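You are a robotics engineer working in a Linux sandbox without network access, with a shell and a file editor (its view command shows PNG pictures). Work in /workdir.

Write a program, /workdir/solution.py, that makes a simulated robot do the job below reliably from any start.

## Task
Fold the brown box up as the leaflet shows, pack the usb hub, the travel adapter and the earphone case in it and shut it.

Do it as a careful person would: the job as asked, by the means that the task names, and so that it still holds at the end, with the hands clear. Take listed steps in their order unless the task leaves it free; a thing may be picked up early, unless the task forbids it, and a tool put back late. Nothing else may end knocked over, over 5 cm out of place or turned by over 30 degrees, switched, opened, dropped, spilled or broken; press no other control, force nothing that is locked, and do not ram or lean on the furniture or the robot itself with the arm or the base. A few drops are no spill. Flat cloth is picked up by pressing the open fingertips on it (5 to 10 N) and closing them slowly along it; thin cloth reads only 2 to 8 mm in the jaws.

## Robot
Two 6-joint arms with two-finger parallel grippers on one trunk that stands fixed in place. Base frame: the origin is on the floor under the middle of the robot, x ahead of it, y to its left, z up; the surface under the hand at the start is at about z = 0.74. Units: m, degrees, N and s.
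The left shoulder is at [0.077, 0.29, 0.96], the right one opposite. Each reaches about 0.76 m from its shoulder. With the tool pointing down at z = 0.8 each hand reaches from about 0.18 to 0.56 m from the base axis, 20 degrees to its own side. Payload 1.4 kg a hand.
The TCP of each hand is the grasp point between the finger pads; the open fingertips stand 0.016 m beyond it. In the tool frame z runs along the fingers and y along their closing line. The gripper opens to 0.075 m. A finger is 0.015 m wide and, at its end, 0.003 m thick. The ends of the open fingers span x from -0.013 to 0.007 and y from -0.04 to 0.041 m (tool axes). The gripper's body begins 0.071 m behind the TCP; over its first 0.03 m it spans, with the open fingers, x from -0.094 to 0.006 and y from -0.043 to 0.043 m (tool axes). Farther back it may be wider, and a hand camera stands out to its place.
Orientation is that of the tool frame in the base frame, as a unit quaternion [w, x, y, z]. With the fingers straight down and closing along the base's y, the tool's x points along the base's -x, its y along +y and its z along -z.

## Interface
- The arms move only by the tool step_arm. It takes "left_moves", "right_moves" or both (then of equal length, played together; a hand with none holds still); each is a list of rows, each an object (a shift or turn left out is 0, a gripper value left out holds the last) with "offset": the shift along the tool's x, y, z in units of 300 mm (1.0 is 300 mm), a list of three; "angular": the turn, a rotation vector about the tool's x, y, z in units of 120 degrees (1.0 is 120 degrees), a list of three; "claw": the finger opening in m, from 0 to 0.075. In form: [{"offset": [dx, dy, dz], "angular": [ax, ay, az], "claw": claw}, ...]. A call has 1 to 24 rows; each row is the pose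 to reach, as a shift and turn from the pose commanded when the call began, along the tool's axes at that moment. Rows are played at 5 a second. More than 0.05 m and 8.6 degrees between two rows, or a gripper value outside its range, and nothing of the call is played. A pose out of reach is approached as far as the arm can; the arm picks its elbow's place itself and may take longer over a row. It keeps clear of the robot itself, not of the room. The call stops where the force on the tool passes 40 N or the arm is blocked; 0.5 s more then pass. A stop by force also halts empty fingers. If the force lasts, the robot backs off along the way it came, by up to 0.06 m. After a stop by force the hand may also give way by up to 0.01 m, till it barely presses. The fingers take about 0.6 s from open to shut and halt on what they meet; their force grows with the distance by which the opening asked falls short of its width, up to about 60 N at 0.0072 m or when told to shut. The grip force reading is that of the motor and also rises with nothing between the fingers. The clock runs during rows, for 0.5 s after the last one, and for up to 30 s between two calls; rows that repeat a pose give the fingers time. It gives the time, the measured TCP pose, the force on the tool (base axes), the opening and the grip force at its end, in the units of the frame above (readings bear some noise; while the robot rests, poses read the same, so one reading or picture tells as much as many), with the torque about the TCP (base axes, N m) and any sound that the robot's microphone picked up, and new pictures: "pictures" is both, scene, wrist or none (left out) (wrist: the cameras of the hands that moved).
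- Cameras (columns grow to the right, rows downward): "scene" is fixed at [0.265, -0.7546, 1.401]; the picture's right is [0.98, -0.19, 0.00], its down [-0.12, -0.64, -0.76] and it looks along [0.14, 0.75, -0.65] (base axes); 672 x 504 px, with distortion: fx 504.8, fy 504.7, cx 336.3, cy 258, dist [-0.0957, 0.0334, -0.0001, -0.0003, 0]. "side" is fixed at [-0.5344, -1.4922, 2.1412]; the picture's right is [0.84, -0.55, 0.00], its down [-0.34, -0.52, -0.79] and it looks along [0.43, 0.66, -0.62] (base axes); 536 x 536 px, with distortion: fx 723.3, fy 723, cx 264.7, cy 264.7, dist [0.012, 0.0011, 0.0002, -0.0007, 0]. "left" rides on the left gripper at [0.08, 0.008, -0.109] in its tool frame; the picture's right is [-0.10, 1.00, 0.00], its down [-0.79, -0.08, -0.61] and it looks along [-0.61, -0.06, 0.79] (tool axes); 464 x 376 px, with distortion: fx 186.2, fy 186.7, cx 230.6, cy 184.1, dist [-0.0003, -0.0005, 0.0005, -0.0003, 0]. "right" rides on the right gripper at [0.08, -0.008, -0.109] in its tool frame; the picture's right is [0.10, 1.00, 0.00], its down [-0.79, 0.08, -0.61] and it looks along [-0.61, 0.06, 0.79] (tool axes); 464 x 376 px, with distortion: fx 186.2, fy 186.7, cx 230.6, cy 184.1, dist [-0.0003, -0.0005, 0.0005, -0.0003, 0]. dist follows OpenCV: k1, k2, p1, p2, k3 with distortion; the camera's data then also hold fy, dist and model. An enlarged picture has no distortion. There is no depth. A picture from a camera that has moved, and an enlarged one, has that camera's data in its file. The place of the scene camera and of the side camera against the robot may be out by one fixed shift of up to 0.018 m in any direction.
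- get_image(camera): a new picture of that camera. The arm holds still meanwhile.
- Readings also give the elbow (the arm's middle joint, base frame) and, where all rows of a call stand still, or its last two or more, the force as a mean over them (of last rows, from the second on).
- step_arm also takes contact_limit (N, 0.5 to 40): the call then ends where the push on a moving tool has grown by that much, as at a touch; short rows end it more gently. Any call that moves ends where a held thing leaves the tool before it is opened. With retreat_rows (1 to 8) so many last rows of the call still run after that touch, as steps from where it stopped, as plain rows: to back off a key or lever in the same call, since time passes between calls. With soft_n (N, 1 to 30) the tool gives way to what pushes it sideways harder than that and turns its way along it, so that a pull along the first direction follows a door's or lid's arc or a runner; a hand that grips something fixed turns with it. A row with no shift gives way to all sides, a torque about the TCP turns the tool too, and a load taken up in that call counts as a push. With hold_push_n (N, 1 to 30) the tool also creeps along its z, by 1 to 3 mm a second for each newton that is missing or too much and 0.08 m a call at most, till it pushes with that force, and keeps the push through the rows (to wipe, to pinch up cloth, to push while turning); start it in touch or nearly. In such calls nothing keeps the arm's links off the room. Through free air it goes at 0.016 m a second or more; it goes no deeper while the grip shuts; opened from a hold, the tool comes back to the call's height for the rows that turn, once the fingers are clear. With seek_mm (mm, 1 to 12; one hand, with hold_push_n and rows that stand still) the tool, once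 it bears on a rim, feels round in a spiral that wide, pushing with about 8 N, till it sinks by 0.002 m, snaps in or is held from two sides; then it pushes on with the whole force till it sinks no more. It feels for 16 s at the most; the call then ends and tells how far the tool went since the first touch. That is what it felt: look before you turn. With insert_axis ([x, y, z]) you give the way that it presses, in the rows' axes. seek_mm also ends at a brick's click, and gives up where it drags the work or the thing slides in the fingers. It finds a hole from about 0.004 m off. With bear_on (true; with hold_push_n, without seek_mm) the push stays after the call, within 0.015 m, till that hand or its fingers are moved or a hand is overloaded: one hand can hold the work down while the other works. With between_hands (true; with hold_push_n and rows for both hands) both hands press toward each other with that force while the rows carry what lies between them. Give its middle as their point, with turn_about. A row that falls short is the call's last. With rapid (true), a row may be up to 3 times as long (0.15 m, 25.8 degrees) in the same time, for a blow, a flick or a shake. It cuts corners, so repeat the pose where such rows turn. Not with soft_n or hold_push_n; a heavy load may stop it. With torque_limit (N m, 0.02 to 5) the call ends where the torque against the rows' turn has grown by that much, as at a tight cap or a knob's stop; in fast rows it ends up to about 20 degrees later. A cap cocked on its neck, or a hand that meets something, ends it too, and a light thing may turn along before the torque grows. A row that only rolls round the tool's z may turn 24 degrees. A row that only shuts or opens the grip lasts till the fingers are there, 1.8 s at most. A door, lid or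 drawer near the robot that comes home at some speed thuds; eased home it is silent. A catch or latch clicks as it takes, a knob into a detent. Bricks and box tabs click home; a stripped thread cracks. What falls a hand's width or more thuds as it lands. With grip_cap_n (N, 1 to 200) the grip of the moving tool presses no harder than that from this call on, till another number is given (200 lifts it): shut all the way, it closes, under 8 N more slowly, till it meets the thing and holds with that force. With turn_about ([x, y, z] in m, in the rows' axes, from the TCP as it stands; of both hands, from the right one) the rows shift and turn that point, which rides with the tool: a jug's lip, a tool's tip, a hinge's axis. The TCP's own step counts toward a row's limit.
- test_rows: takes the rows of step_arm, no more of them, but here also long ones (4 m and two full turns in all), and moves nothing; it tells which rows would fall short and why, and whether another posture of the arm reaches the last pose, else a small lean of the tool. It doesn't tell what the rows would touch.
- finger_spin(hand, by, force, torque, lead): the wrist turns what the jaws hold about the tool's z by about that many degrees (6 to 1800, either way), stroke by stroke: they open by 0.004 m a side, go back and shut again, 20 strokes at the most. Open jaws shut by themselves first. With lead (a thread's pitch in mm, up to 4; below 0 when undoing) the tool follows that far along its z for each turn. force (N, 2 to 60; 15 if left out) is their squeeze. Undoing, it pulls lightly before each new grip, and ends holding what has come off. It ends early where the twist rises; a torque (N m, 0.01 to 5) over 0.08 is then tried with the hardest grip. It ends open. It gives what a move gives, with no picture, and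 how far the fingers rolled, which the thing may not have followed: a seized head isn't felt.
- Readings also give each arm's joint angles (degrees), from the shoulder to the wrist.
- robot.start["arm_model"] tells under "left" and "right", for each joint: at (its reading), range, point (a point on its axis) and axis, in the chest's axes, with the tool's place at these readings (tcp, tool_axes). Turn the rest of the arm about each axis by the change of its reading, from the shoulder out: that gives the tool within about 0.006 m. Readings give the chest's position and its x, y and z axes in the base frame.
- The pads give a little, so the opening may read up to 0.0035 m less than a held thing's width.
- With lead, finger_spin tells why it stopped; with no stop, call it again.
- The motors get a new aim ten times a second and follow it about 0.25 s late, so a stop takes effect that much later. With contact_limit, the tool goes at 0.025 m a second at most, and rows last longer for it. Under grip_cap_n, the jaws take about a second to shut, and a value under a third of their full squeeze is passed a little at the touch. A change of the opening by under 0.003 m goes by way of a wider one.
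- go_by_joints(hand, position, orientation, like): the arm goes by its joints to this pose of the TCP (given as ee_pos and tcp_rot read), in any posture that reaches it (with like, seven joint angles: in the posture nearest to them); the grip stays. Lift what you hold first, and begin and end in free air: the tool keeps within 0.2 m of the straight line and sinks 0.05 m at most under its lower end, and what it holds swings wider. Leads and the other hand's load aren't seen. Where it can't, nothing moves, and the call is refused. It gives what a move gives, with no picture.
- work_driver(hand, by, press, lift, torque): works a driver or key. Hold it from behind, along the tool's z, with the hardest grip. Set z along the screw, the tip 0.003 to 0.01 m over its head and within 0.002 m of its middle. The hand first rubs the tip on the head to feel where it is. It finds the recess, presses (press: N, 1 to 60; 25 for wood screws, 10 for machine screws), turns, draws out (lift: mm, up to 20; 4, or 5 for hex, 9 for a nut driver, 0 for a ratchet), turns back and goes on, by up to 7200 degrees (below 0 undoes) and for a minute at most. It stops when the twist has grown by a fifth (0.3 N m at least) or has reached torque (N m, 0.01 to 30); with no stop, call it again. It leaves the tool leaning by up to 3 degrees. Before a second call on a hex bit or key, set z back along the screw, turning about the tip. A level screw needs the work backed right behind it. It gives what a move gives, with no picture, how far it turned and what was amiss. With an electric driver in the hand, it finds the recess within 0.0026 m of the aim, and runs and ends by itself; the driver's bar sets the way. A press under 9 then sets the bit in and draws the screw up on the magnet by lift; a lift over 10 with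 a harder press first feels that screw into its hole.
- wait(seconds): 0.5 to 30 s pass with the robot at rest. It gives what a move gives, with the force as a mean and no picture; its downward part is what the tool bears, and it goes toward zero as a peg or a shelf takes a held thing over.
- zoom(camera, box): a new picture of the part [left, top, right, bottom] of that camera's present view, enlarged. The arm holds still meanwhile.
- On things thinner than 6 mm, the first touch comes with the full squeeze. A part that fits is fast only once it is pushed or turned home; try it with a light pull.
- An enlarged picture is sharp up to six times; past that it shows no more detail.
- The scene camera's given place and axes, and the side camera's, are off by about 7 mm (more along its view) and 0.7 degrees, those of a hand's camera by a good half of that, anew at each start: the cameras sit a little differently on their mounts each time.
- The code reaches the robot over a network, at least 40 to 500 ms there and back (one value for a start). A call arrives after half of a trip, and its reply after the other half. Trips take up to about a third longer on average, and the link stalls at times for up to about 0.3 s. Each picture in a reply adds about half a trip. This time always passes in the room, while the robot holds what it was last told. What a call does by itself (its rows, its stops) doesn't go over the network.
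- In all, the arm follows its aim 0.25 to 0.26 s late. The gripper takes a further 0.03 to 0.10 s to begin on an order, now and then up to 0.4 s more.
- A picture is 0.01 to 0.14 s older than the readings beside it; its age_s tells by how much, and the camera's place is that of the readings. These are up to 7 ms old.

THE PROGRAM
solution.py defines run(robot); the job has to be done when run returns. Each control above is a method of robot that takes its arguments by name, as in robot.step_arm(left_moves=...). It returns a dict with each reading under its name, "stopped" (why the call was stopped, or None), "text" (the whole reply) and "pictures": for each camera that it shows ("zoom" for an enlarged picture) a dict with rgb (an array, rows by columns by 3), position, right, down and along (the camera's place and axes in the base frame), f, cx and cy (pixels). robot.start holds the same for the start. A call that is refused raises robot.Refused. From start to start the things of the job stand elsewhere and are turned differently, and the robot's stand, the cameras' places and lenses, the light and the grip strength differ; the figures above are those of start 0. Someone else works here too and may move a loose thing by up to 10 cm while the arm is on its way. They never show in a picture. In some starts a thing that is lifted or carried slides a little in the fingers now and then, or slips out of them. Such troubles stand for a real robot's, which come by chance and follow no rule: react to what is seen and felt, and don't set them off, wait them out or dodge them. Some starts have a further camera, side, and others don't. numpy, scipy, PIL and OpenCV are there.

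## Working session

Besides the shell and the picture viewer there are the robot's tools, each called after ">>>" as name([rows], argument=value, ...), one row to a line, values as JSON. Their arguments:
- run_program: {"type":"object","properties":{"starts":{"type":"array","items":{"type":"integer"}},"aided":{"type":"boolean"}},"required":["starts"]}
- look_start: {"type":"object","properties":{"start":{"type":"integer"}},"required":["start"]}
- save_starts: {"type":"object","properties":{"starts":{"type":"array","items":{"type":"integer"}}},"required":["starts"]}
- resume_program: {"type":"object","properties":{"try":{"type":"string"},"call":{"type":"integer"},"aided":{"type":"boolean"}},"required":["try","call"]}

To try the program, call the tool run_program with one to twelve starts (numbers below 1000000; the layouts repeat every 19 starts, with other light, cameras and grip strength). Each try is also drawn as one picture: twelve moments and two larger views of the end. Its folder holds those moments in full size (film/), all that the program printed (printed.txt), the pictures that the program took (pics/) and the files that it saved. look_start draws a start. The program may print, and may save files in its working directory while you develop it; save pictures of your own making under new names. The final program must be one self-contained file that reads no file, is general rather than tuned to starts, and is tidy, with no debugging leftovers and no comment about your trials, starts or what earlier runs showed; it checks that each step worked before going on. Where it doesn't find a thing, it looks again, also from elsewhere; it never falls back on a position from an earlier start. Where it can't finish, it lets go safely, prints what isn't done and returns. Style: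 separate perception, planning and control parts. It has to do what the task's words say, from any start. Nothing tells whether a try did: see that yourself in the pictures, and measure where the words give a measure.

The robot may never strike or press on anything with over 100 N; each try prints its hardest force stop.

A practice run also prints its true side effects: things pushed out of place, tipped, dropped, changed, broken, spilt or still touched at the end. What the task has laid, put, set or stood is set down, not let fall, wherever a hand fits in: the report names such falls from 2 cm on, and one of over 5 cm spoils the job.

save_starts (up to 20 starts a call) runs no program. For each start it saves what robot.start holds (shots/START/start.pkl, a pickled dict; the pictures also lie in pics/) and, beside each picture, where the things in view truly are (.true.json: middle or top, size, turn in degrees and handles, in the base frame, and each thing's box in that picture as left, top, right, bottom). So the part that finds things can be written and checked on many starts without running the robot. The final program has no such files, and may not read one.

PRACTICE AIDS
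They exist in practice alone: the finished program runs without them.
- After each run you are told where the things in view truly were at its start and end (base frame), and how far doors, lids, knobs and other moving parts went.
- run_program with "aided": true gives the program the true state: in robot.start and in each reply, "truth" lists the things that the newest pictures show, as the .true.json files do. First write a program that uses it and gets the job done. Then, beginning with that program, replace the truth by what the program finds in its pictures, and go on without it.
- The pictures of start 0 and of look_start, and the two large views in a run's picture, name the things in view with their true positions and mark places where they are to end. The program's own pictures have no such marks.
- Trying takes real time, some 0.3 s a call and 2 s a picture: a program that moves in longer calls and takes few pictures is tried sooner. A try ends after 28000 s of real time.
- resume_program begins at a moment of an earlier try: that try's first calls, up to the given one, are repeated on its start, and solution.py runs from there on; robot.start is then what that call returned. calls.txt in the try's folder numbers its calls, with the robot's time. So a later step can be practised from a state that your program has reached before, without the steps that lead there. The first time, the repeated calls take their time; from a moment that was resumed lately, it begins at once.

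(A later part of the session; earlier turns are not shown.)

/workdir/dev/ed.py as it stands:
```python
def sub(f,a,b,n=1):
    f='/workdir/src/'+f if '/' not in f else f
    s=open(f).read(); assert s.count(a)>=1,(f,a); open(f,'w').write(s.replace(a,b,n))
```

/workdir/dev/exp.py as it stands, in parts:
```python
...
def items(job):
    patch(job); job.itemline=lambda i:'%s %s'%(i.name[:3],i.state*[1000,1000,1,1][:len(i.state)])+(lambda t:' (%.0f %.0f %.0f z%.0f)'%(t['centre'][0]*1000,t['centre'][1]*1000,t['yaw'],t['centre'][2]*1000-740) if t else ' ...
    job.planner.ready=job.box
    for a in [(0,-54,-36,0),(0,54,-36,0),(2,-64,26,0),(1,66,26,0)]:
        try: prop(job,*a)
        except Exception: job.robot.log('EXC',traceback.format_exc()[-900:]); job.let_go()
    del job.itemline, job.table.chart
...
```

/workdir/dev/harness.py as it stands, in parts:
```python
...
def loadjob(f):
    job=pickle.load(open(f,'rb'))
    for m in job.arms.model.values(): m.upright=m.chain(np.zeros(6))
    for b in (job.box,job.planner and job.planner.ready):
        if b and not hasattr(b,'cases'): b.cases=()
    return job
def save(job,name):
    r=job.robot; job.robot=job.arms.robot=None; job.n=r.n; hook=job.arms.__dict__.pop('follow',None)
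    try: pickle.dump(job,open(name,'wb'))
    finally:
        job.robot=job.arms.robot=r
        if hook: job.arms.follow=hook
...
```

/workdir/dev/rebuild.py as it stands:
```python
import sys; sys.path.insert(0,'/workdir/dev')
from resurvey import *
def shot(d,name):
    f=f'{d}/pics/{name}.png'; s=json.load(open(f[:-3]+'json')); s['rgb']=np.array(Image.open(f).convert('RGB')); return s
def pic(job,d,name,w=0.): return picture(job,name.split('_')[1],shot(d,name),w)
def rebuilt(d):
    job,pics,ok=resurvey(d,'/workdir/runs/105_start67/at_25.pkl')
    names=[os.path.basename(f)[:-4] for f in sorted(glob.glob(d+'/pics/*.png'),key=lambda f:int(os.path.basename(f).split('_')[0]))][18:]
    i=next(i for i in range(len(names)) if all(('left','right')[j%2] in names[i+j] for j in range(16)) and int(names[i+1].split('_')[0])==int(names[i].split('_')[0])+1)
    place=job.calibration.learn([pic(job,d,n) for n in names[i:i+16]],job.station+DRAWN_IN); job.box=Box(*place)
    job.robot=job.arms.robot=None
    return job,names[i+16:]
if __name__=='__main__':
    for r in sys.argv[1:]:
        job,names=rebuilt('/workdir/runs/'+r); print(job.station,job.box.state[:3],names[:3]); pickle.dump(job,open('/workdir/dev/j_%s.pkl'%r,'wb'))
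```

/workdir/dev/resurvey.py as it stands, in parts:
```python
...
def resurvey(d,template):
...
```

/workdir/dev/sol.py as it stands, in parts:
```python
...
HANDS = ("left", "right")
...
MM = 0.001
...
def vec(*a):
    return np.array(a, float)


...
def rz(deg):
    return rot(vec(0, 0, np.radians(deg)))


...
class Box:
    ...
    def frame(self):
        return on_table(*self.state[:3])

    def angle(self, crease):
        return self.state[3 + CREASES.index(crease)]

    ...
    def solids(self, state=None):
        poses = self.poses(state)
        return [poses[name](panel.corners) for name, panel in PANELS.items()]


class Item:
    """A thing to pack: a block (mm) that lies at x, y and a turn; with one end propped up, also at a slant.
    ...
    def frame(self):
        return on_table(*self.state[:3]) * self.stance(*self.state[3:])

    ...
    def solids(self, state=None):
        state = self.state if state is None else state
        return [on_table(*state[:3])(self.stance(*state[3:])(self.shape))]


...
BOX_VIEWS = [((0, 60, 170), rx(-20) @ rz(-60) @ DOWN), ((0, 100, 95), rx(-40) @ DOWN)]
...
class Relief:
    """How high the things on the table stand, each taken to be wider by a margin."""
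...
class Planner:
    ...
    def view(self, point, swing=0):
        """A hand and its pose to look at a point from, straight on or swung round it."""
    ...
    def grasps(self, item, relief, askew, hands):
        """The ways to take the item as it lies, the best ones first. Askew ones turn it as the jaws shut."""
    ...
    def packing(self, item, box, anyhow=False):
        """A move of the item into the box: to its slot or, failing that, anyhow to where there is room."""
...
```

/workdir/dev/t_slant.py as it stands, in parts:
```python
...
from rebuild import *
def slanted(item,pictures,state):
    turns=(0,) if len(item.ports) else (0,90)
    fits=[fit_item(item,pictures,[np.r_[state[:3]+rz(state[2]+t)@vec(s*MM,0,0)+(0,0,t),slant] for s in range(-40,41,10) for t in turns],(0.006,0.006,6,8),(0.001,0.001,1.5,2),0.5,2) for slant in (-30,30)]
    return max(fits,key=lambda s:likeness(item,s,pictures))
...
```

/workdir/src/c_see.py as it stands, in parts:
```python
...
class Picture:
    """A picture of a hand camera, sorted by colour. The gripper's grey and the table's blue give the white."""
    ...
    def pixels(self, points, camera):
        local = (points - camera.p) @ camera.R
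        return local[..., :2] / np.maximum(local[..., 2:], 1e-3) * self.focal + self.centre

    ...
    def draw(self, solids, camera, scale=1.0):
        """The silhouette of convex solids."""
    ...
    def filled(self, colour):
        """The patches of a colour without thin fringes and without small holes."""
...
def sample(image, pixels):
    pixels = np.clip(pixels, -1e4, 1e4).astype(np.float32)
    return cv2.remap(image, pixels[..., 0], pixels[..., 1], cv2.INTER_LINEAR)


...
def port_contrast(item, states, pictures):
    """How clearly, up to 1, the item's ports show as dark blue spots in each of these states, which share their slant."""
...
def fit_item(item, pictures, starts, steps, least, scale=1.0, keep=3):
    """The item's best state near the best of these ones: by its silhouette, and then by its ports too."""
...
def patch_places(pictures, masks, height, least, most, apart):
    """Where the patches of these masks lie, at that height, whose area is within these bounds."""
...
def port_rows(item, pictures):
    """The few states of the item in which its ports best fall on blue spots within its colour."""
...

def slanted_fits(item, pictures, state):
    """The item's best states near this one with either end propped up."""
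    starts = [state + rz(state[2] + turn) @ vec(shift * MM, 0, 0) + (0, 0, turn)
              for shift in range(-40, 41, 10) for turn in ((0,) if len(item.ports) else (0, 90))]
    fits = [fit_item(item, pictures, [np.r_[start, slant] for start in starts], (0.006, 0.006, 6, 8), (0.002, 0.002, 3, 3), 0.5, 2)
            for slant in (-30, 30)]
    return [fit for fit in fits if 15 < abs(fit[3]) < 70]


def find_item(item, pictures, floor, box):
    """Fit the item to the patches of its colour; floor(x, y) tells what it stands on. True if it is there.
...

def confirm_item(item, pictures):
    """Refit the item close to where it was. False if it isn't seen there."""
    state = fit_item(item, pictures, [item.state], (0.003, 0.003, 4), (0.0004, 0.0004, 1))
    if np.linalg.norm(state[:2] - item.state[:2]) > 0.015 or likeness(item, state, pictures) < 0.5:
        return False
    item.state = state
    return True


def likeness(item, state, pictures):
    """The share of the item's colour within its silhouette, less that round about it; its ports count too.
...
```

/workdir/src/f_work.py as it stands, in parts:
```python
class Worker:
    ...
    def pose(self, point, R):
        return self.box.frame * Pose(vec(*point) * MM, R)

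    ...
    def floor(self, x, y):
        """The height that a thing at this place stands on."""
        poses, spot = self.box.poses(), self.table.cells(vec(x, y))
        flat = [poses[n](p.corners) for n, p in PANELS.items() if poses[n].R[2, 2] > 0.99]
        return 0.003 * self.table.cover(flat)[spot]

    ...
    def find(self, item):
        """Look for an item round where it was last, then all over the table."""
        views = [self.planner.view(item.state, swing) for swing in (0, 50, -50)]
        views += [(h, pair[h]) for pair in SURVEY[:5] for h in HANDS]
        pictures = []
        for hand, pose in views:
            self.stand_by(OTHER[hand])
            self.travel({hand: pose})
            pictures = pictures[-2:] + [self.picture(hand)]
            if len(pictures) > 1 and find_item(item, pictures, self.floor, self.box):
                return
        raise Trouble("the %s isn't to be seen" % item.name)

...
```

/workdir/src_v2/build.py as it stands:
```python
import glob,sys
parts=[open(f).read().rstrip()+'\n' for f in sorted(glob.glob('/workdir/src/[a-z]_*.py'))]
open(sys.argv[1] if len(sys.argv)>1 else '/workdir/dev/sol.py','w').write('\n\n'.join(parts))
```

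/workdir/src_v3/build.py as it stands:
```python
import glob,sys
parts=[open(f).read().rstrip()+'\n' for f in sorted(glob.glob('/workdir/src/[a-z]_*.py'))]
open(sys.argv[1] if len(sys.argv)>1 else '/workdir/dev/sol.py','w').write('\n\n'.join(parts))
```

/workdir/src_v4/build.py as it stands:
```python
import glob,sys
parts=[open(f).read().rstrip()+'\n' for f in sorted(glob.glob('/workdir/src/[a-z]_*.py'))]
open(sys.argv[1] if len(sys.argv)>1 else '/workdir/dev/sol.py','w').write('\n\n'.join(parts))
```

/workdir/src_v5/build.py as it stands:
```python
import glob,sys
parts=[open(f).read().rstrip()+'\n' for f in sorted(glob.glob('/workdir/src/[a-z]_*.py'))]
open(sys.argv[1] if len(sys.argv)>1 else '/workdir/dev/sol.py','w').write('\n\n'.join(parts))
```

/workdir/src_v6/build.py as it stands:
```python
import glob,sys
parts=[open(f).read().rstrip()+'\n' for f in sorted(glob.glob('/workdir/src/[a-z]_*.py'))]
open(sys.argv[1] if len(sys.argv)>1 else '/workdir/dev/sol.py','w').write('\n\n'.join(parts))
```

>>> resume_program(try="103_start57", call=712, aided=true)

```text
start 57: the program ran to its end; ended at 2133 s after 186 calls; force stops 1, the hardest at 40 N; side effects: earphone case was let fall 4 cm into its place; picture: runs/107_start57/film.png
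truly, at the start (base frame, m): brown box middle [0.357, -0.037, 0.741], turned 174.0 degrees; usb hub middle [0.577, 0.141, 0.749], turned -31.0 degrees; brown box inside top [0.357, -0.039, 0.743], turned 174.0 degrees; travel adapter middle [0.551, -0.027, 0.754], turned 99.0 degrees; earphone case middle [0.551, -0.166, 0.752], turned 84.0 degrees; brown box back wall middle [0.346, -0.149, 0.741], turned to -0.0 degrees (shut 90.0, open 0.0); brown box right back ear middle [0.239, -0.138, 0.741], turned to 0.0 degrees (shut 90.0, open 0.0); brown box right side middle [0.25, -0.027, 0.741], turned to -0.0 degrees (shut 90.0, open 0.0); brown box lid middle [0.335, -0.256, 0.741], turned to 0.0 degrees (shut 90.0, open 0.0); brown box right lid wing middle [0.238, -0.249, 0.741], turned to 0.0 degrees (shut 90.0, open 0.0); brown box left back ear middle [0.452, -0.159, 0.741], turned to 0.0 degrees (shut 90.0, open 0.0); brown box right front ear middle [0.262, 0.085, 0.741], turned to -0.0 degrees (shut 90.0, open 0.0); brown box left side middle [0.464, -0.048, 0.741], turned to -0.0 degrees (shut 90.0, open 0.0); brown box left lid wing middle [0.431, -0.269, 0.741], turned to 0.0 degrees (shut 90.0, open 0.0); brown box front wall middle [0.368, 0.074, 0.741], turned to -0.0 degrees (shut 90.0, open 0.0); brown box wall top middle [0.371, 0.103, 0.741], turned to -0.0 degrees (shut 90.0, open 0.0)
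truly, at the end (base frame, m): brown box middle [0.4, 0.018, 0.741], turned 179.0 degrees; usb hub middle [0.391, -0.028, 0.752], turned -1.0 degrees; brown box inside top [0.4, 0.016, 0.743], turned 179.0 degrees; travel adapter middle [0.433, 0.046, 0.757], turned 88.0 degrees; earphone case middle [0.378, 0.049, 0.755], turned -3.0 degrees; brown box wall top middle [0.402, 0.102, 0.793], turned to 85.3 degrees (shut 90.0, open 0.0); brown box lid middle [0.4, 0.011, 0.789], turned to 94.6 degrees (shut 90.0, open 0.0); brown box inner wall middle [0.401, 0.098, 0.768], turned to 93.9 degrees (shut 90.0, open 0.0); brown box front wall middle [0.402, 0.105, 0.767], turned to 89.5 degrees (shut 90.0, open 0.0); brown box lid flap middle [0.401, 0.093, 0.765], turned to 85.1 degrees (shut 90.0, open 0.0); brown box left front ear middle [0.454, 0.101, 0.767], turned to 89.6 degrees (shut 90.0, open 0.0); brown box right front ear middle [0.349, 0.102, 0.767], turned to 89.6 degrees (shut 90.0, open 0.0); brown box left lid wing middle [0.478, 0.012, 0.769], turned to 88.0 degrees (shut 90.0, open 0.0); brown box right lid wing middle [0.323, 0.015, 0.769], turned to 90.0 degrees (shut 90.0, open 0.0); brown box left side middle [0.482, 0.017, 0.767], turned to 89.7 degrees (shut 90.0, open 0.0); brown box right side middle [0.318, 0.02, 0.767], turned to 89.7 degrees (shut 90.0, open 0.0)
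truly, parts that move: brown box back wall turns from 90 (shut) to 0 (open) degrees: -0 at the start, -0.2 to 90.5 on the way, 87.7 at the end; brown box right back ear turns from 90 (shut) to 0 (open) degrees: 0 at the start, -24.1 to 155.6 on the way, 90.1 at the end; brown box right side turns from 90 (shut) to 0 (open) degrees: -0 at the start, -0 to 144.9 on the way, 89.7 at the end; brown box lid turns from 90 (shut) to 0 (open) degrees: 0 at the start, -1 to 94.6 on the way, 94.6 at the end; brown box right lid wing turns from 90 (shut) to 0 (open) degrees: 0 at the start, 0 to 157.7 on the way, 90 at the end; brown box left back ear turns from 90 (shut) to 0 (open) degrees: 0 at the start, -13.4 to 157.6 on the way, 89.6 at the end; brown box right front ear turns from 90 (shut) to 0 (open) degrees: -0 at the start, -24.1 to 148.9 on the way, 89.6 at the end; brown box left side turns from 90 (shut) to 0 (open) degrees: -0 at the start, -0.1 to 141.1 on the way, 89.7 at the end
ok 898
```

```bash
cd /workdir; d=$(ls -d runs/107*); cut -c1-260 $d/log.txt | grep -v MSG | head -120
```

```text
[712 1704] PROP usb hub -54 -36 0 True
[712 1704]  move usb [388.6 -19.2 176.7] (396 -18 -3 z12) r head -3 lean 10 open 58 to [336.4 -17.1 177.7]
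[727 1735]   now usb [336.4 -17.1 177.7] (351 -20 -2 z39)
[727 1735] PROPPED {'name': 'usb hub', 'centre': [0.351, -0.02, 0.779], 'size': [0.095, 0.032, 0.018], 'yaw': -2.0, 'tilt': 37, 'foot_top_z': [0.743, 0.814]}
[731 1744]  look l 393 18 -1.9 (399 19 -2) Nbe=89 a142/0.97
[734 1750]  look l 393 17 -1.8 (399 19 -2) Ns=89(89) Ffe=85(90) bw=33 a165/0.95
[734 1750]  move ear [358.7  38.4 177. ] (366 45 -2 z15) l head -3 lean 25 open 61 to [363.1  45.3 178.2]
[737 1758]  FIND earphone case
[741 1767]   now ear [359.7  42.2 176.5] (366 45 -2 z15)
[741 1767]  FIND usb hub
[747 1781]  LET GO  line 2068, in pack <-  line 52, in pack <-  line 1931, in attempt <- Traceback (most recent call last): sol.Trouble: there is no way to take the usb hub
[750 1789]  FIND usb hub
[755 1799]  LET GO  line 2068, in pack <-  line 52, in pack <-  line 1931, in attempt <- Traceback (most recent call last): sol.Trouble: there is no way to take the usb hub
[761 1812]  look l 393 17 -1.9 (399 19 -2) Ns=90(89) a140/0.97
[764 1818]  look l 393 17 -2.0 (399 19 -2) Ns=89(89) Nw=91(90) a169/0.97
[764 1818]  FIND usb hub
[785 1869]  move usb [338.7 -19.4 181.  -35.5] (351 -20 -2 z39) r head 1 lean 18 open 58 to [390.9 -21.8 178. ]
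[798 1900]   now usb [390.9 -21.8 178. ] (396 -21 -2 z12)
[803 1911]  look l 391 17 -2.0 (399 19 -2) Ns=89(89) Nw=92(90) a149/0.97
[806 1917]  look l 393 17 -1.7 (399 19 -2) Ns=88(89) Nfe=84(90) Nw=90(90) Fw=91 a176/0.96
[806 1917] REPACKED usb [389.3 -22.   -3. ] (396 -21 -2 z12) tra [423.8  41.3  86.2] (431 47 88 z17) ear [357.   38.2 180. ] (366 45 -2 z15)
[806 1917] PROP usb hub 54 -36 0 True
[806 1917]  move usb [389.3 -22.   -3. ] (396 -21 -2 z12) r head -3 lean 10 open 49 to [445.8 -20.2  -1.7]
[821 1950]   now usb [443.5 -21.7  -0.7] (445 -22 -1 z39)
[821 1950] PROPPED {'name': 'usb hub', 'centre': [0.445, -0.022, 0.779], 'size': [0.095, 0.032, 0.018], 'yaw': -1.0, 'tilt': 37, 'foot_top_z': [0.743, 0.814]}
[825 1959]  look l 392 16 -1.8 (399 19 -2) Ns=89(89) Nfe=85(90) lid=3(-1) Nw=91(90) a148/0.96
[828 1964]  look l 393 17 -1.9 (399 19 -2) Ns=89(89) Nfe=84(90) Nw=90(90) a175/0.96
[828 1964]  move usb [444.1 -24.9 180.   38. ] (445 -22 -1 z39) r head -0 lean 38 open 58 to [390.3 -24.9 178.1]
[842 1997]   now usb [382.1 -28.7 178.1] (389 -27 -1 z12)
[847 2008]  look l 391 17 -1.9 (399 19 -2) Ns=90(89) Fbe=91(84) Nw=92(90) a152/0.98
[850 2014]  look l 393 17 -1.7 (399 19 -2) Ns=89(89) Ffe=85(90) Nbe=89(90) Fbe=91 Nw=90(90) a193/0.96
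[850 2014] REPACKED usb [382.8 -28.1 179. ] (389 -27 -1 z12) tra [424.6  45.1  84. ] (431 47 88 z17) ear [357.7  39.3 179. ] (366 45 -2 z15)
[850 2014] PROP earphone case -64 26 0 True
[850 2014]  move ear [357.7  39.3 179. ] (366 45 -2 z15) l head -1 lean 10 open 70 to [329.5  44.8 178.3]
[859 2035]  LET GO  line 1350, in send <-  line 1358, in play <-  line 1383, in follow <-  line 1580, in move_item sol.Trouble: stopped in row 10 (left hand): the held thing left the tool; the commanded pose is now the measured one
[863 2042]   now ear [328.9  46.4 179. ] (377 51 -3 z15)
[863 2042] PROPPED {'name': 'earphone case', 'centre': [0.377, 0.051, 0.755], 'size': [0.062, 0.044, 0.024], 'yaw': -3.0, 'tilt': 0, 'foot_top_z': [0.743, 0.767]}
[866 2047]  look l 391 17 -2.0 (399 19 -2) Ns=90(89) Nfe=85(90) Nw=91(90) a154/0.98
[869 2053]  look l 393 17 -1.9 (399 19 -2) Ns=89(89) Nfe=84(90) Ffe=85(90) Nw=91(90) a174/0.96
[869 2053] REPACKED usb [382.3 -28.2  -1.8] (389 -27 -1 z12) tra [424.2  44.  263. ] (431 47 87 z17) ear [369.3  46.5 174. ] (377 51 -3 z15)
[869 2053] PROP travel adapter 66 26 0 False
[869 2053] STEP 16 shut the lid real 297 cpu 29
[871 2059]  look l 392 15 -1.9 (399 19 -2) Ns=89(89) Nw=92(90) a153/0.97
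[874 2064]  look l 392 17 -1.9 (399 19 -2) Ns=88(89) Fbe=91 a168/0.94
[898 2132]  look l 394 16 -1.3 (400 18 -1) Ns=90(90) Fs=90(90) Nbe=89 in=94(94) bw=88 lid=92(95) Fw=92(88) flap=86(85) a152/0.99
[898 2132] END real 372
```

```bash
cd /workdir; python src/build.py /workdir/solution.py; cat > dev/t_prop.py <<'E'
import sys,re; sys.path.insert(0,'/workdir/dev')
from rebuild import *
d='/workdir/runs/107_start57'; job=loadjob(d+'/end.pkl')
fs=[f for f in sorted(glob.glob(d+'/pics/*.png'),key=lambda f:int(os.path.basename(f).split('_')[0])) if ('left' in f or 'right' in f)]
R=[r for r in job.pics if r['n']>712]; fs=fs[-len(R):]
for r,f in zip(R,fs):
    if r['n']<790: s=r['items'][0][0]; print(r['n'],os.path.basename(f),s*[1000,1000,1,1][:len(s)])
r=[r for r in R if r['n']>734][0]; job.box=r['box']; job.planner.ready=job.box
for i,(s,f) in zip(job.items,r['items']): i.state,i.foot=s,f
hub=job.items[0]
for st in [hub.state,vec(.3387,-.0194,181,-35.5),vec(.335,-.0194,181,-35.5),vec(.332,-.0194,181,-30),vec(.342,-.022,178,-38)]:
    hub.state=st; t=time.time()
    G=list(job.planner.grasps(hub,Relief(job.table,job.box,job.items,0.005),False,HANDS)); G2=list(job.planner.grasps(hub,Relief(job.table,job.box,job.items,0.0025),False,HANDS))
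    print(st,len(G),len(G2),[bool(job.planner.packing(hub,job.box,a)) for a in (0,1)],time.time()-t)
E
timeout 100 python dev/t_prop.py
```

```text
717 784_right.png [388.6 -19.2 176.7]
727 794_right.png [336.4 -17.1 177.7]
731 798_left.png [390.4 -19.2  -2.3]
734 801_left.png [390.4 -19.2  -2.3]
737 804_left.png [341.5 -36.1  19.2  18. ]
739 806_left.png [341.5 -36.1  19.2  18. ]
741 808_left.png [341.5 -36.1  19.2  18. ]
745 812_right.png [341.5 -36.1  19.2  18. ]
747 814_right.png [341.5 -36.1  19.2  18. ]
753 821_right.png [350.5  -2.9 148. ]
755 823_right.png [350.5  -2.9 148. ]
761 829_left.png [357.9  19.6  94.5]
764 832_left.png [357.9  19.6  94.5]
766 834_left.png [357.9  19.6  94.5]
768 836_left.png [357.9  19.6  94.5]
770 838_left.png [357.9  19.6  94.5]
772 840_left.png [357.9  19.6  94.5]
776 844_right.png [357.9  19.6  94.5]
781 849_left.png [357.9  19.6  94.5]
785 853_right.png [357.9  19.6  94.5]
788 856_right.png [338.7 -19.4 181.  -35.5]
[ 0.3 -0.  19.2 18. ] 0 0 [False, False] 0.2946946620941162
[  0.3  -0.  181.  -35.5] 18 18 [True, True] 0.1087648868560791
[  0.3  -0.  181.  -35.5] 18 18 [True, True] 0.10792064666748047
[  0.3  -0.  181.  -30. ] 20 22 [True, True] 0.11191534996032715
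[  0.3  -0.  178.  -38. ] 15 16 [True, True] 0.10581755638122559
```

```bash
cd /workdir; cat > dev/t_prop2.py <<'E'
import sys,re; sys.path.insert(0,'/workdir/dev')
from rebuild import *
d='/workdir/runs/107_start57'; job=loadjob(d+'/end.pkl')
fs=[f for f in sorted(glob.glob(d+'/pics/*.png'),key=lambda f:int(os.path.basename(f).split('_')[0])) if ('left' in f or 'right' in f)]
R=[r for r in job.pics if r['n']>712]; fs=fs[-len(R):]
P={r['n']:Picture(shot(d,os.path.basename(f)[:-4]),r['hand'],r['q'],r['w'],job.arms.model[r['hand']]) for r,f in zip(R,fs)}
job.box=[r for r in R if r['n']>734][0]['box']
SETS=[(731,734),(745,747),(753,755),(761,764),(766,768),(766,768,770),(825,828)]
if __name__=='__main__':
  true=vec(.3387,-.0194,181,-35.5); T=[]
  for s in SETS:
    p=[P[n] for n in s]; it=Item(*ITEMS[0]); it.foot=.003; t=time.time(); ok=find_item(it,p,job.floor,job.box); t=time.time()-t
    tr=fit_item(it,p,[true],(.002,.002,2,2),(.0005,.0005,1,1))
    print(s,ok,ok and (it.state*[1000,1000,1,1][:len(it.state)],'%.2f'%likeness(it,it.state,p)),'true',tr*[1000,1000,1,1],'%.2f ports %.2f'%(likeness(it,tr,p),port_contrast(it,tr,p)[0]),'%.1fs'%t)
  for n in (731,734,745,747,753,766):
    p=P[n]; a=p.rgb.copy(); b=a.copy(); b[p.filled('grey')>0]=(255,0,255); c=cv2.findContours(p.draw(it.solids(true),p.camera),cv2.RETR_LIST,cv2.CHAIN_APPROX_NONE)[0]; cv2.drawContours(b,c,-1,(0,255,0),1)
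    u,v=np.clip(p.pixels(np.r_[true[:2],.78],p.camera).astype(int),(80,80),(384,296)); T.append(np.vstack([x[v-80:v+80,u-80:u+80] for x in (a,b)]))
  Image.fromarray(np.hstack(T)).resize((1440,480)).save('/tmp/a.png')
E
timeout 100 python dev/t_prop2.py
```

```text
(731, 734) True (array([341.5, -36.1,  19.2,  18. ]), '0.71') true [338.7 -19.9 176.  -35.5] 1.03 ports 0.80 1.6s
(745, 747) True (array([350.5,  -2.9, 148. ]), '0.64') true [338.7 -16.9 176.  -27.5] 0.74 ports 0.40 1.0s
(753, 755) True (array([357.9,  19.6,  94.5]), '0.83') true [340.7 -19.4 178.  -35.5] 0.95 ports 0.67 1.1s
(761, 764) False False true [338.7 -22.9 181.  -33.5] 0.97 ports 0.75 1.5s
(766, 768) False False true [331.7 -21.9 181.  -31.5] 0.50 ports -0.13 0.6s
(766, 768, 770) False False true [331.7 -21.9 181.  -31.5] 0.51 ports -0.13 1.0s
(825, 828) True (array([444.1, -24.9, 180. ,  38. ]), '1.05') true [336.7 -23.4 175.  -41.5] -0.33 ports -0.59 1.6s
```

View /tmp/a.png

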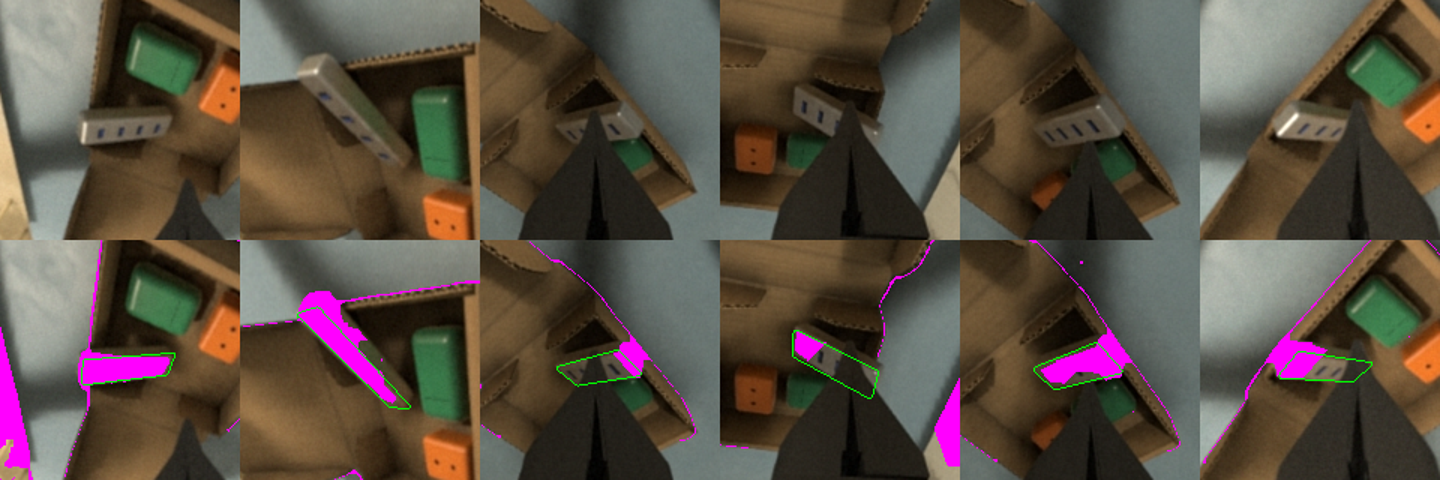

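```bash
cd /workdir; python - <<'E'
import sys; sys.path.insert(0,'dev')
from ed import sub
s=open('src/c_see.py').read()
a=s.index('def slanted_fits('); b=s.index('def confirm_item(')
new='''def slanted_fits(item, pictures, box):
    """The item's best states with one end propped up on each of the box's walls, if they stand."""
    fits = []
    for wall in range(0, 360, 90) if box.angle("near side") > 60 else ():
        starts = [np.r_[box.frame(rz(wall) @ vec(out, aside, 0) * MM)[:2], box.state[2] + wall + turn, -slant]
                  for out, aside, turn, slant in product((44, 53, 62), range(-60, 61, 10), (-18, 0, 18), (30, 42))]
        fits.append(fit_item(item, pictures, starts, (0.004, 0.004, 6, 5), (0.002, 0.002, 3, 2.5), 0.5))
    return [fit for fit in fits if 15 < abs(fit[3]) < 70]


def find_item(item, pictures, floor, box):
    """Fit the item to the patches of its colour; floor(x, y) tells what it stands on. True if it is there.

    In the box it may lie at a slant, if that fits much better."""
    patches = [cv2.morphologyEx(p.filled(item.colour), cv2.MORPH_OPEN, np.ones((5, 5))) for p in pictures]
    area, found, foot = item.size[0] * item.size[1], [], item.foot
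    seeds = [[np.r_[spot, turn] for turn in range(0, 180, 30)]
             for spot in patch_places(pictures, patches, item.shape[:, 2].mean(), 0.2 * area, 4 * area, 0.025)]

    def rated(state):
        shown = max(sample(p.clear.view(np.uint8), p.pixels(np.array(item.solids(state)), p.camera)).mean() for p in pictures)
        return likeness(item, state, pictures) - 0.3 * (1 - shown) - 0.15 * (len(state) > 3), state
    for starts in seeds + [[state] for state in port_rows(item, pictures)]:
        item.foot = floor(*starts[0][:2])
        found.append(rated(fit_item(item, pictures, starts, (0.008, 0.008, 12), (0.002, 0.002, 3), 0.5, 1)))
    item.foot = floor(*box.state[:2])
    found += map(rated, slanted_fits(item, pictures, box))
    if not found or max(f[0] for f in found) < 0.45:
        item.foot = foot
        return False
    state = max(found, key=lambda f: f[0])[1]
    item.foot, n = floor(*state[:2]), len(state)
    starts = [state + turn * np.eye(n)[2] for turn in ((0,) if len(item.ports) or n > 3 else (0, 60, 120))]
    item.state = fit_item(item, pictures, starts, (0.002, 0.002, 10, 3)[:n], (0.0004, 0.0004, 1, 1)[:n])
    return True


'''
open('src/c_see.py','w').write(s[:a]+new+s[b:])
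sub('f_work.py','''        views = [self.planner.view(item.state, swing) for swing in (0, 50, -50)]
''','''        boxed = self.box.angle("near side") > 60 and np.linalg.norm(item.state[:2] - self.box.state[:2]) < 0.09
        views = [("left", self.pose(*view)) for view in BOX_VIEWS if boxed]
        views += [self.planner.view(item.state, swing) for swing in (0, 50, -50)]
''')
E
python src/build.py; sed -i 's/^def slanted(item,pictures,state):/def slanted(item,pictures,state):\n    return state/' dev/t_slant.py; (timeout 100 python dev/t_prop2.py; timeout 60 python dev/t_slant.py | cut -c1-110) & timeout 100 python dev/t_slant2.py > /tmp/neg.txt; wait; grep -c True /tmp/neg.txt; grep -E "NOT|False" /tmp/neg.txt; cut -c1-170 /tmp/neg.txt | head -8
```

```text
(731, 734) True (array([338.5, -19.9, 178.2, -35.5]), '1.03') true [338.7 -19.9 176.  -35.5] 1.03 ports 0.80 1.9s
(745, 747) True (array([350.5,  -2.9, 148. ]), '0.64') true [338.7 -16.9 176.  -27.5] 0.74 ports 0.40 1.7s
(753, 755) True (array([340. , -19.7, 178.2, -37. ]), '0.96') true [340.7 -19.4 178.  -35.5] 0.95 ports 0.67 1.1s
(761, 764) True (array([339. , -23.9, 182.4, -32.5]), '0.97') true [338.7 -22.9 181.  -33.5] 0.97 ports 0.75 1.2s
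(766, 768) False False true [331.7 -21.9 181.  -31.5] 0.50 ports -0.13 1.0s
(766, 768, 770) False False true [331.7 -21.9 181.  -31.5] 0.51 ports -0.13 2.3s
(825, 828) True (array([444.1, -24.6,   0.7, -38. ]), '1.06') true [336.7 -23.4 175.  -41.5] -0.33 ports -0.59 1.3s
True [375.5  57.2  -2.7]
21
101_start19 | True [ -3. -36.  -0.] d2 L1.02  2.5s | True [31. 32. 87.] d11 L0.81  0.4s | True [-35.  20.  -1.] d7 L0.84  0.3s
101_start20 | True [ -5. -34.  -1.] d1 L1.04  2.3s | True [35. 30.  1.] d2 L0.85  0.2s | True [-31.  21.   0.] d6 L0.85  0.4s
/workdir/runs/101_start21
101_start25 | True [ -3. -36.   1.] d2 L1.00  2.7s | True [ 31.  27. -86.] d8 L0.77  0.5s | True [-33.  21.  -5.] d6 L0.83  0.5s
101_start26 | True [ -6. -35.  -2.] d2 L0.96  2.4s | True [31. 26. 86.] d10 L0.77  0.5s | True [-36.  19.  -4.] d6 L0.83  0.5s
/workdir/runs/101_start27
101_start30 | True [ -2. -37.  -1.] d6 L1.03  2.2s | True [31. 22. 88.] d10 L0.83  0.5s | True [-31.  21.  -2.] d10 L0.81  0.5s
/workdir/runs/101_start33
Traceback (most recent call last):
  File "/workdir/dev/t_slant.py", line 18, in <module>
    s0=it.state.copy(); ok=find_item(it,P,job.floor); t1=time.time()
                           ~~~~~~~~~^^^^^^^^^^^^^^^^
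TypeError: find_item() missing 1 required positional argument: 'box'
```

```bash
cd /workdir; sed -i 's/find_item(it,P,job.floor)/find_item(it,P,job.floor,b)/' dev/t_slant.py; timeout 60 python dev/t_slant.py | cut -c1-90; python src/build.py /workdir/solution.py; python -m pyflakes solution.py 2>&1 | head; awk 'length>130' solution.py | wc -l; python -c "
import sys; sys.path.insert(0,'dev')
from resurvey import *
job,pics,ok=resurvey('/workdir/runs/104_start67','/workdir/runs/105_start67/at_25.pkl'); print(ok,[i.state*[1000,1000,1] for i in job.items])
job,pics,ok=resurvey('/workdir/runs/106_start90','/workdir/runs/105_start67/at_25.pkl'); print(ok,[i.state*[1000,1000,1] for i in job.items])"; cp solution.py solution_v4.py; cp -r src src_v7
```

```text
True [375.5  57.2  -2.7]
['720_left'] 0 True [-65.8 -33.7 175.6 -33.5] 1.16 [-65.8 -33.7 175.6 -33.5] 1.16 t 0.6 0.
['722_left', '724_left'] 0 True [-55.3 -33.7 177.3 -34.5] 0.93 [-55.3 -33.7 177.3 -34.5] 0
['722_left', '724_left', '726_left'] 0 True [-54.8 -34.1 174.3 -32.5] 1.01 [-54.8 -34.1 17
['748_left', '750_left'] 0 False [ -0.  -36.   -2.7] -0.03 [ -0.  -36.   -2.7] -0.03 t 1.1
['775_left', '777_left'] 0 False [ -0.  -36.   -2.7] 0.01 [ -0.  -36.   -2.7] 0.01 t 1.1 0
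['745_left'] 0 True [-64.2 -36.6 173.8 -35. ] 0.87 [-64.2 -36.6 173.8 -35. ] 0.87 t 0.6 0.
['772_left'] 0 True [-26.7 -71.7 103. ] 0.96 [-26.7 -71.7 103. ] 0.96 t 0.6 0.0
['806_left', '809_left'] 0 True [-55.8 -33.7 176.6 -32.5] 1.02 [-55.8 -33.7 176.6 -32.5] 1
['806_left', '809_left'] 1 True [41.9 23.7 84. ] 0.92 [41.9 23.7 84. ] 0.92 t 0.2 0.0
['806_left', '809_left'] 2 True [-31.2  19.1 177. ] 0.82 [-31.2  19.1 177. ] 0.82 t 0.2 0.
['732_right', '737_left', '741_right'] 0 True [-58.2 -35.8 183.3 -34.5] 0.97 [-58.2 -35.8 
python3.13: No module named pyflakes
0
[True, True, True] [array([597.3, 197. ,  92.2]), array([575.9, 103.6, 100. ]), array([587.5, -63.7, 195. ])]
[True, True, True] [array([539.1, -66.8, 103.8]), array([ 546.8, -275.7,   91.5]), array([ 478.7, -248.5,   84.5])]
```

>>> run_program(starts=[101,124,69,70,78,83,85,87,92,94], aided=false)

```text
start 101: the program ran to its end; ended at 1795 s after 834 calls; force stops 0; side effects: none; picture: runs/108_start101/film.png
truly, at the start (base frame, m): brown box middle [0.304, 0.0, 0.741], turned -157.0 degrees; usb hub middle [0.51, 0.148, 0.749], turned 61.0 degrees; brown box inside top [0.304, -0.001, 0.743], turned -157.0 degrees; travel adapter middle [0.516, 0.047, 0.754], turned 24.0 degrees; earphone case middle [0.594, -0.173, 0.752], turned 66.0 degrees; brown box left front ear middle [0.359, 0.145, 0.741], turned to -0.0 degrees (shut 90.0, open 0.0); brown box back wall middle [0.347, -0.103, 0.741], turned to -0.0 degrees (shut 90.0, open 0.0); brown box right back ear middle [0.248, -0.144, 0.741], turned to 0.0 degrees (shut 90.0, open 0.0); brown box front wall middle [0.26, 0.104, 0.741], turned to -0.0 degrees (shut 90.0, open 0.0); brown box wall top middle [0.249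, 0.13, 0.741], turned to -0.0 degrees (shut 90.0, open 0.0); brown box lid middle [0.388, -0.202, 0.741], turned to 0.0 degrees (shut 90.0, open 0.0); brown box left side middle [0.402, 0.042, 0.741], turned to -0.0 degrees (shut 90.0, open 0.0); brown box inner wall middle [0.238, 0.157, 0.741], turned to 0.0 degrees (shut 90.0, open 0.0); brown box right side middle [0.205, -0.041, 0.741], turned to -0.0 degrees (shut 90.0, open 0.0); brown box left back ear middle [0.445, -0.061, 0.741], turned to 0.0 degrees (shut 90.0, open 0.0); brown box right lid wing middle [0.3, -0.242, 0.741], turned to 0.0 degrees (shut 90.0, open 0.0)
truly, at the end (base frame, m): brown box middle [0.388, 0.054, 0.741], turned 177.0 degrees; usb hub middle [0.381, 0.017, 0.752], turned -2.0 degrees; brown box inside top [0.388, 0.052, 0.743], turned 177.0 degrees; travel adapter middle [0.421, 0.084, 0.757], turned -93.0 degrees; earphone case middle [0.357, 0.079, 0.755], turned -4.0 degrees; brown box wall top middle [0.392, 0.137, 0.793], turned to 89.3 degrees (shut 90.0, open 0.0); brown box right front ear middle [0.34, 0.14, 0.767], turned to 89.6 degrees (shut 90.0, open 0.0); lattice grid middle [0.362, -0.445, 0.749], turned 0.0 degrees; brown box front wall middle [0.392, 0.14, 0.767], turned to 89.4 degrees (shut 90.0, open 0.0); brown box inner wall middle [0.392, 0.133, 0.767], turned to 90.0 degrees (shut 90.0, open 0.0); brown box lid flap middle [0.392, 0.129, 0.765], turned to 85.3 degrees (shut 90.0, open 0.0); brown box left front ear middle [0.444, 0.134, 0.767], turned to 89.6 degrees (shut 90.0, open 0.0); brown box right side middle [0.306, 0.058, 0.767], turned to 89.6 degrees (shut 90.0, open 0.0); brown box right lid wing middle [0.31, 0.053, 0.77], turned to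 88.2 degrees (shut 90.0, open 0.0); brown box lid middle [0.388, 0.047, 0.789], turned to 94.4 degrees (shut 90.0, open 0.0); brown box right back ear middle [0.331, -0.027, 0.767], turned to 89.6 degrees (shut 90.0, open 0.0)
truly, parts that move: brown box left front ear turns from 90 (shut) to 0 (open) degrees: -0 at the start, -17.8 to 148.5 on the way, 89.6 at the end; brown box back wall turns from 90 (shut) to 0 (open) degrees: -0 at the start, -0.2 to 90.5 on the way, 87.7 at the end; brown box right back ear turns from 90 (shut) to 0 (open) degrees: 0 at the start, -55.7 to 155.3 on the way, 89.6 at the end; brown box front wall turns from 90 (shut) to 0 (open) degrees: -0 at the start, -0.3 to 90.6 on the way, 89.4 at the end; brown box wall top turns from 90 (shut) to 0 (open) degrees: -0 at the start, -0 to 91 on the way, 89.3 at the end; brown box lid turns from 90 (shut) to 0 (open) degrees: 0 at the start, -0.6 to 94.4 on the way, 94.4 at the end; brown box left side turns from 90 (shut) to 0 (open) degrees: -0 at the start, -0.2 to 142.6 on the way, 89.6 at the end; brown box inner wall turns from 90 (shut) to 0 (open) degrees: 0 at the start, 0 to 110.6 on the way, 90 at the end
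The box is folded, packed and shut.

start 124: the program ran to its end; ended at 1546 s after 745 calls; force stops 2, the hardest at 40 N; side effects: none; picture: runs/108_start124/film.png
truly, at the start (base frame, m): brown box middle [0.4, 0.048, 0.741], turned -162.0 degrees; usb hub middle [0.598, 0.205, 0.749], turned 95.0 degrees; brown box inside top [0.401, 0.046, 0.743], turned -162.0 degrees; travel adapter middle [0.577, 0.111, 0.754], turned 100.0 degrees; earphone case middle [0.59, -0.058, 0.754], turned -165.0 degrees; brown box inner wall middle [0.349, 0.21, 0.742], turned to -0.0 degrees (shut 90.0, open 0.0); brown box wall top middle [0.357, 0.182, 0.742], turned to -0.0 degrees (shut 90.0, open 0.0); brown box front wall middle [0.366, 0.155, 0.742], turned to -0.0 degrees (shut 90.0, open 0.0); brown box right front ear middle [0.264, 0.122, 0.741], turned to -0.0 degrees (shut 90.0, open 0.0); brown box left front ear middle [0.468, 0.188, 0.741], turned to 0.0 degrees (shut 90.0, open 0.0); brown box right back ear middle [0.333, -0.091, 0.741], turned to 0.0 degrees (shut 90.0, open 0.0); brown box right side middle [0.298, 0.015, 0.741], turned to 0.0 degrees (shut 90.0, open 0.0); brown box right lid wing middle [0.376, -0.193, 0.741], turned to 0.0 degrees (shut 90.0, open 0.0); brown box left side middle [0.502, 0.081, 0.741], turned to -0.0 degrees (shut 90.0, open 0.0); brown box back wall middle [0.435, -0.059, 0.741], turned to -0.0 degrees (shut 90.0, open 0.0); brown box lid middle [0.467, -0.161, 0.741], turned to 0.0 degrees (shut 90.0, open 0.0)
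truly, at the end (base frame, m): brown box middle [0.392, 0.062, 0.741], turned 179.0 degrees; usb hub middle [0.386, 0.026, 0.752], turned 179.0 degrees; brown box inside top [0.392, 0.06, 0.743], turned 179.0 degrees; travel adapter middle [0.424, 0.09, 0.757], turned 88.0 degrees; earphone case middle [0.36, 0.088, 0.755], turned 179.0 degrees; brown box wall top middle [0.393, 0.145, 0.793], turned to 86.7 degrees (shut 90.0, open 0.0); brown box right front ear middle [0.341, 0.146, 0.767], turned to 89.6 degrees (shut 90.0, open 0.0); lattice grid middle [0.412, -0.395, 0.749], turned 0.0 degrees; brown box front wall middle [0.393, 0.148, 0.767], turned to 89.4 degrees (shut 90.0, open 0.0); brown box inner wall middle [0.393, 0.141, 0.768], turned to 92.5 degrees (shut 90.0, open 0.0); brown box lid flap middle [0.393, 0.137, 0.765], turned to 85.2 degrees (shut 90.0, open 0.0); brown box left front ear middle [0.446, 0.144, 0.767], turned to 89.6 degrees (shut 90.0, open 0.0); brown box right side middle [0.31, 0.063, 0.767], turned to 89.7 degrees (shut 90.0, open 0.0); brown box right lid wing middle [0.314, 0.059, 0.769], turned to 88.9 degrees (shut 90.0, open 0.0); brown box lid middle [0.392, 0.055, 0.789], turned to 94.5 degrees (shut 90.0, open 0.0); brown box right back ear middle [0.337, -0.021, 0.767], turned to 89.8 degrees (shut 90.0, open 0.0)
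truly, parts that move: brown box inner wall turns from 90 (shut) to 0 (open) degrees: -0 at the start, -0.1 to 134.3 on the way, 92.5 at the end; brown box wall top turns from 90 (shut) to 0 (open) degrees: -0 at the start, -0 to 88.8 on the way, 86.7 at the end; brown box front wall turns from 90 (shut) to 0 (open) degrees: -0 at the start, -0.3 to 90.6 on the way, 89.4 at the end; brown box right front ear turns from 90 (shut) to 0 (open) degrees: -0 at the start, -28.3 to 147.5 on the way, 89.6 at the end; brown box left front ear turns from 90 (shut) to 0 (open) degrees: 0 at the start, -14 to 145.7 on the way, 89.6 at the end; brown box right back ear turns from 90 (shut) to 0 (open) degrees: 0 at the start, -28.2 to 158.1 on the way, 89.8 at the end; brown box right side turns from 90 (shut) to 0 (open) degrees: 0 at the start, 0 to 147 on the way, 89.7 at the end; brown box right lid wing turns from 90 (shut) to 0 (open) degrees: 0 at the start, 0 to 152.5 on the way, 88.9 at the end
The box is folded, packed and shut.

start 69: the program ran to its end; ended at 1525 s after 716 calls; force stops 0; side effects: none; picture: runs/108_start69/film.png
truly, at the start (base frame, m): brown box middle [0.355, 0.055, 0.741], turned 169.0 degrees; usb hub middle [0.532, 0.189, 0.749], turned 80.0 degrees; brown box inside top [0.355, 0.054, 0.743], turned 169.0 degrees; travel adapter middle [0.547, -0.201, 0.754], turned -66.0 degrees; earphone case middle [0.515, 0.053, 0.754], turned -49.0 degrees; brown box right front ear middle [0.272, 0.186, 0.741], turned to 0.0 degrees (shut 90.0, open 0.0); brown box front wall middle [0.377, 0.166, 0.741], turned to 0.0 degrees (shut 90.0, open 0.0); brown box lid middle [0.313, -0.16, 0.741], turned to -0.0 degrees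 (shut 90.0, open 0.0); brown box right side middle [0.25, 0.076, 0.741], turned to 0.0 degrees (shut 90.0, open 0.0); brown box wall top middle [0.383, 0.194, 0.741], turned to 0.0 degrees (shut 90.0, open 0.0); brown box inner wall middle [0.388, 0.222, 0.741], turned to 0.0 degrees (shut 90.0, open 0.0); brown box back wall middle [0.334, -0.055, 0.741], turned to -0.0 degrees (shut 90.0, open 0.0); brown box right lid wing middle [0.218, -0.144, 0.741], turned to 0.0 degrees (shut 90.0, open 0.0); brown box left lid wing middle [0.408, -0.182, 0.741], turned to 0.0 degrees (shut 90.0, open 0.0); brown box right back ear middle [0.229, -0.034, 0.741], turned to 0.0 degrees (shut 90.0, open 0.0); brown box lid flap middle [0.293, -0.26, 0.741], turned to 0.0 degrees (shut 90.0, open 0.0)
truly, at the end (base frame, m): brown box middle [0.397, 0.05, 0.741], turned -178.0 degrees; usb hub middle [0.392, 0.014, 0.752], turned 2.0 degrees; brown box inside top [0.397, 0.049, 0.743], turned -178.0 degrees; earphone case middle [0.358, 0.075, 0.755], turned 1.0 degrees; brown box wall top middle [0.394, 0.134, 0.793], turned to 87.6 degrees (shut 90.0, open 0.0); brown box right front ear middle [0.342, 0.132, 0.767], turned to 89.6 degrees (shut 90.0, open 0.0); brown box front wall middle [0.394, 0.137, 0.767], turned to 89.4 degrees (shut 90.0, open 0.0); brown box inner wall middle [0.394, 0.13, 0.768], turned to 91.7 degrees (shut 90.0, open 0.0); brown box lid flap middle [0.394, 0.126, 0.765], turned to 85.0 degrees (shut 90.0, open 0.0); brown box left front ear middle [0.447, 0.135, 0.767], turned to 89.6 degrees (shut 90.0, open 0.0); lattice grid middle [0.362, -0.495, 0.749], turned 0.0 degrees; brown box right side middle [0.315, 0.048, 0.767], turned to 89.7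 degrees (shut 90.0, open 0.0); brown box right lid wing middle [0.32, 0.043, 0.769], turned to 89.4 degrees (shut 90.0, open 0.0); brown box lid middle [0.397, 0.043, 0.789], turned to 94.6 degrees (shut 90.0, open 0.0); brown box right back ear middle [0.346, -0.035, 0.767], turned to 89.6 degrees (shut 90.0, open 0.0); brown box back wall middle [0.4, -0.037, 0.767], turned to 87.7 degrees (shut 90.0, open 0.0)
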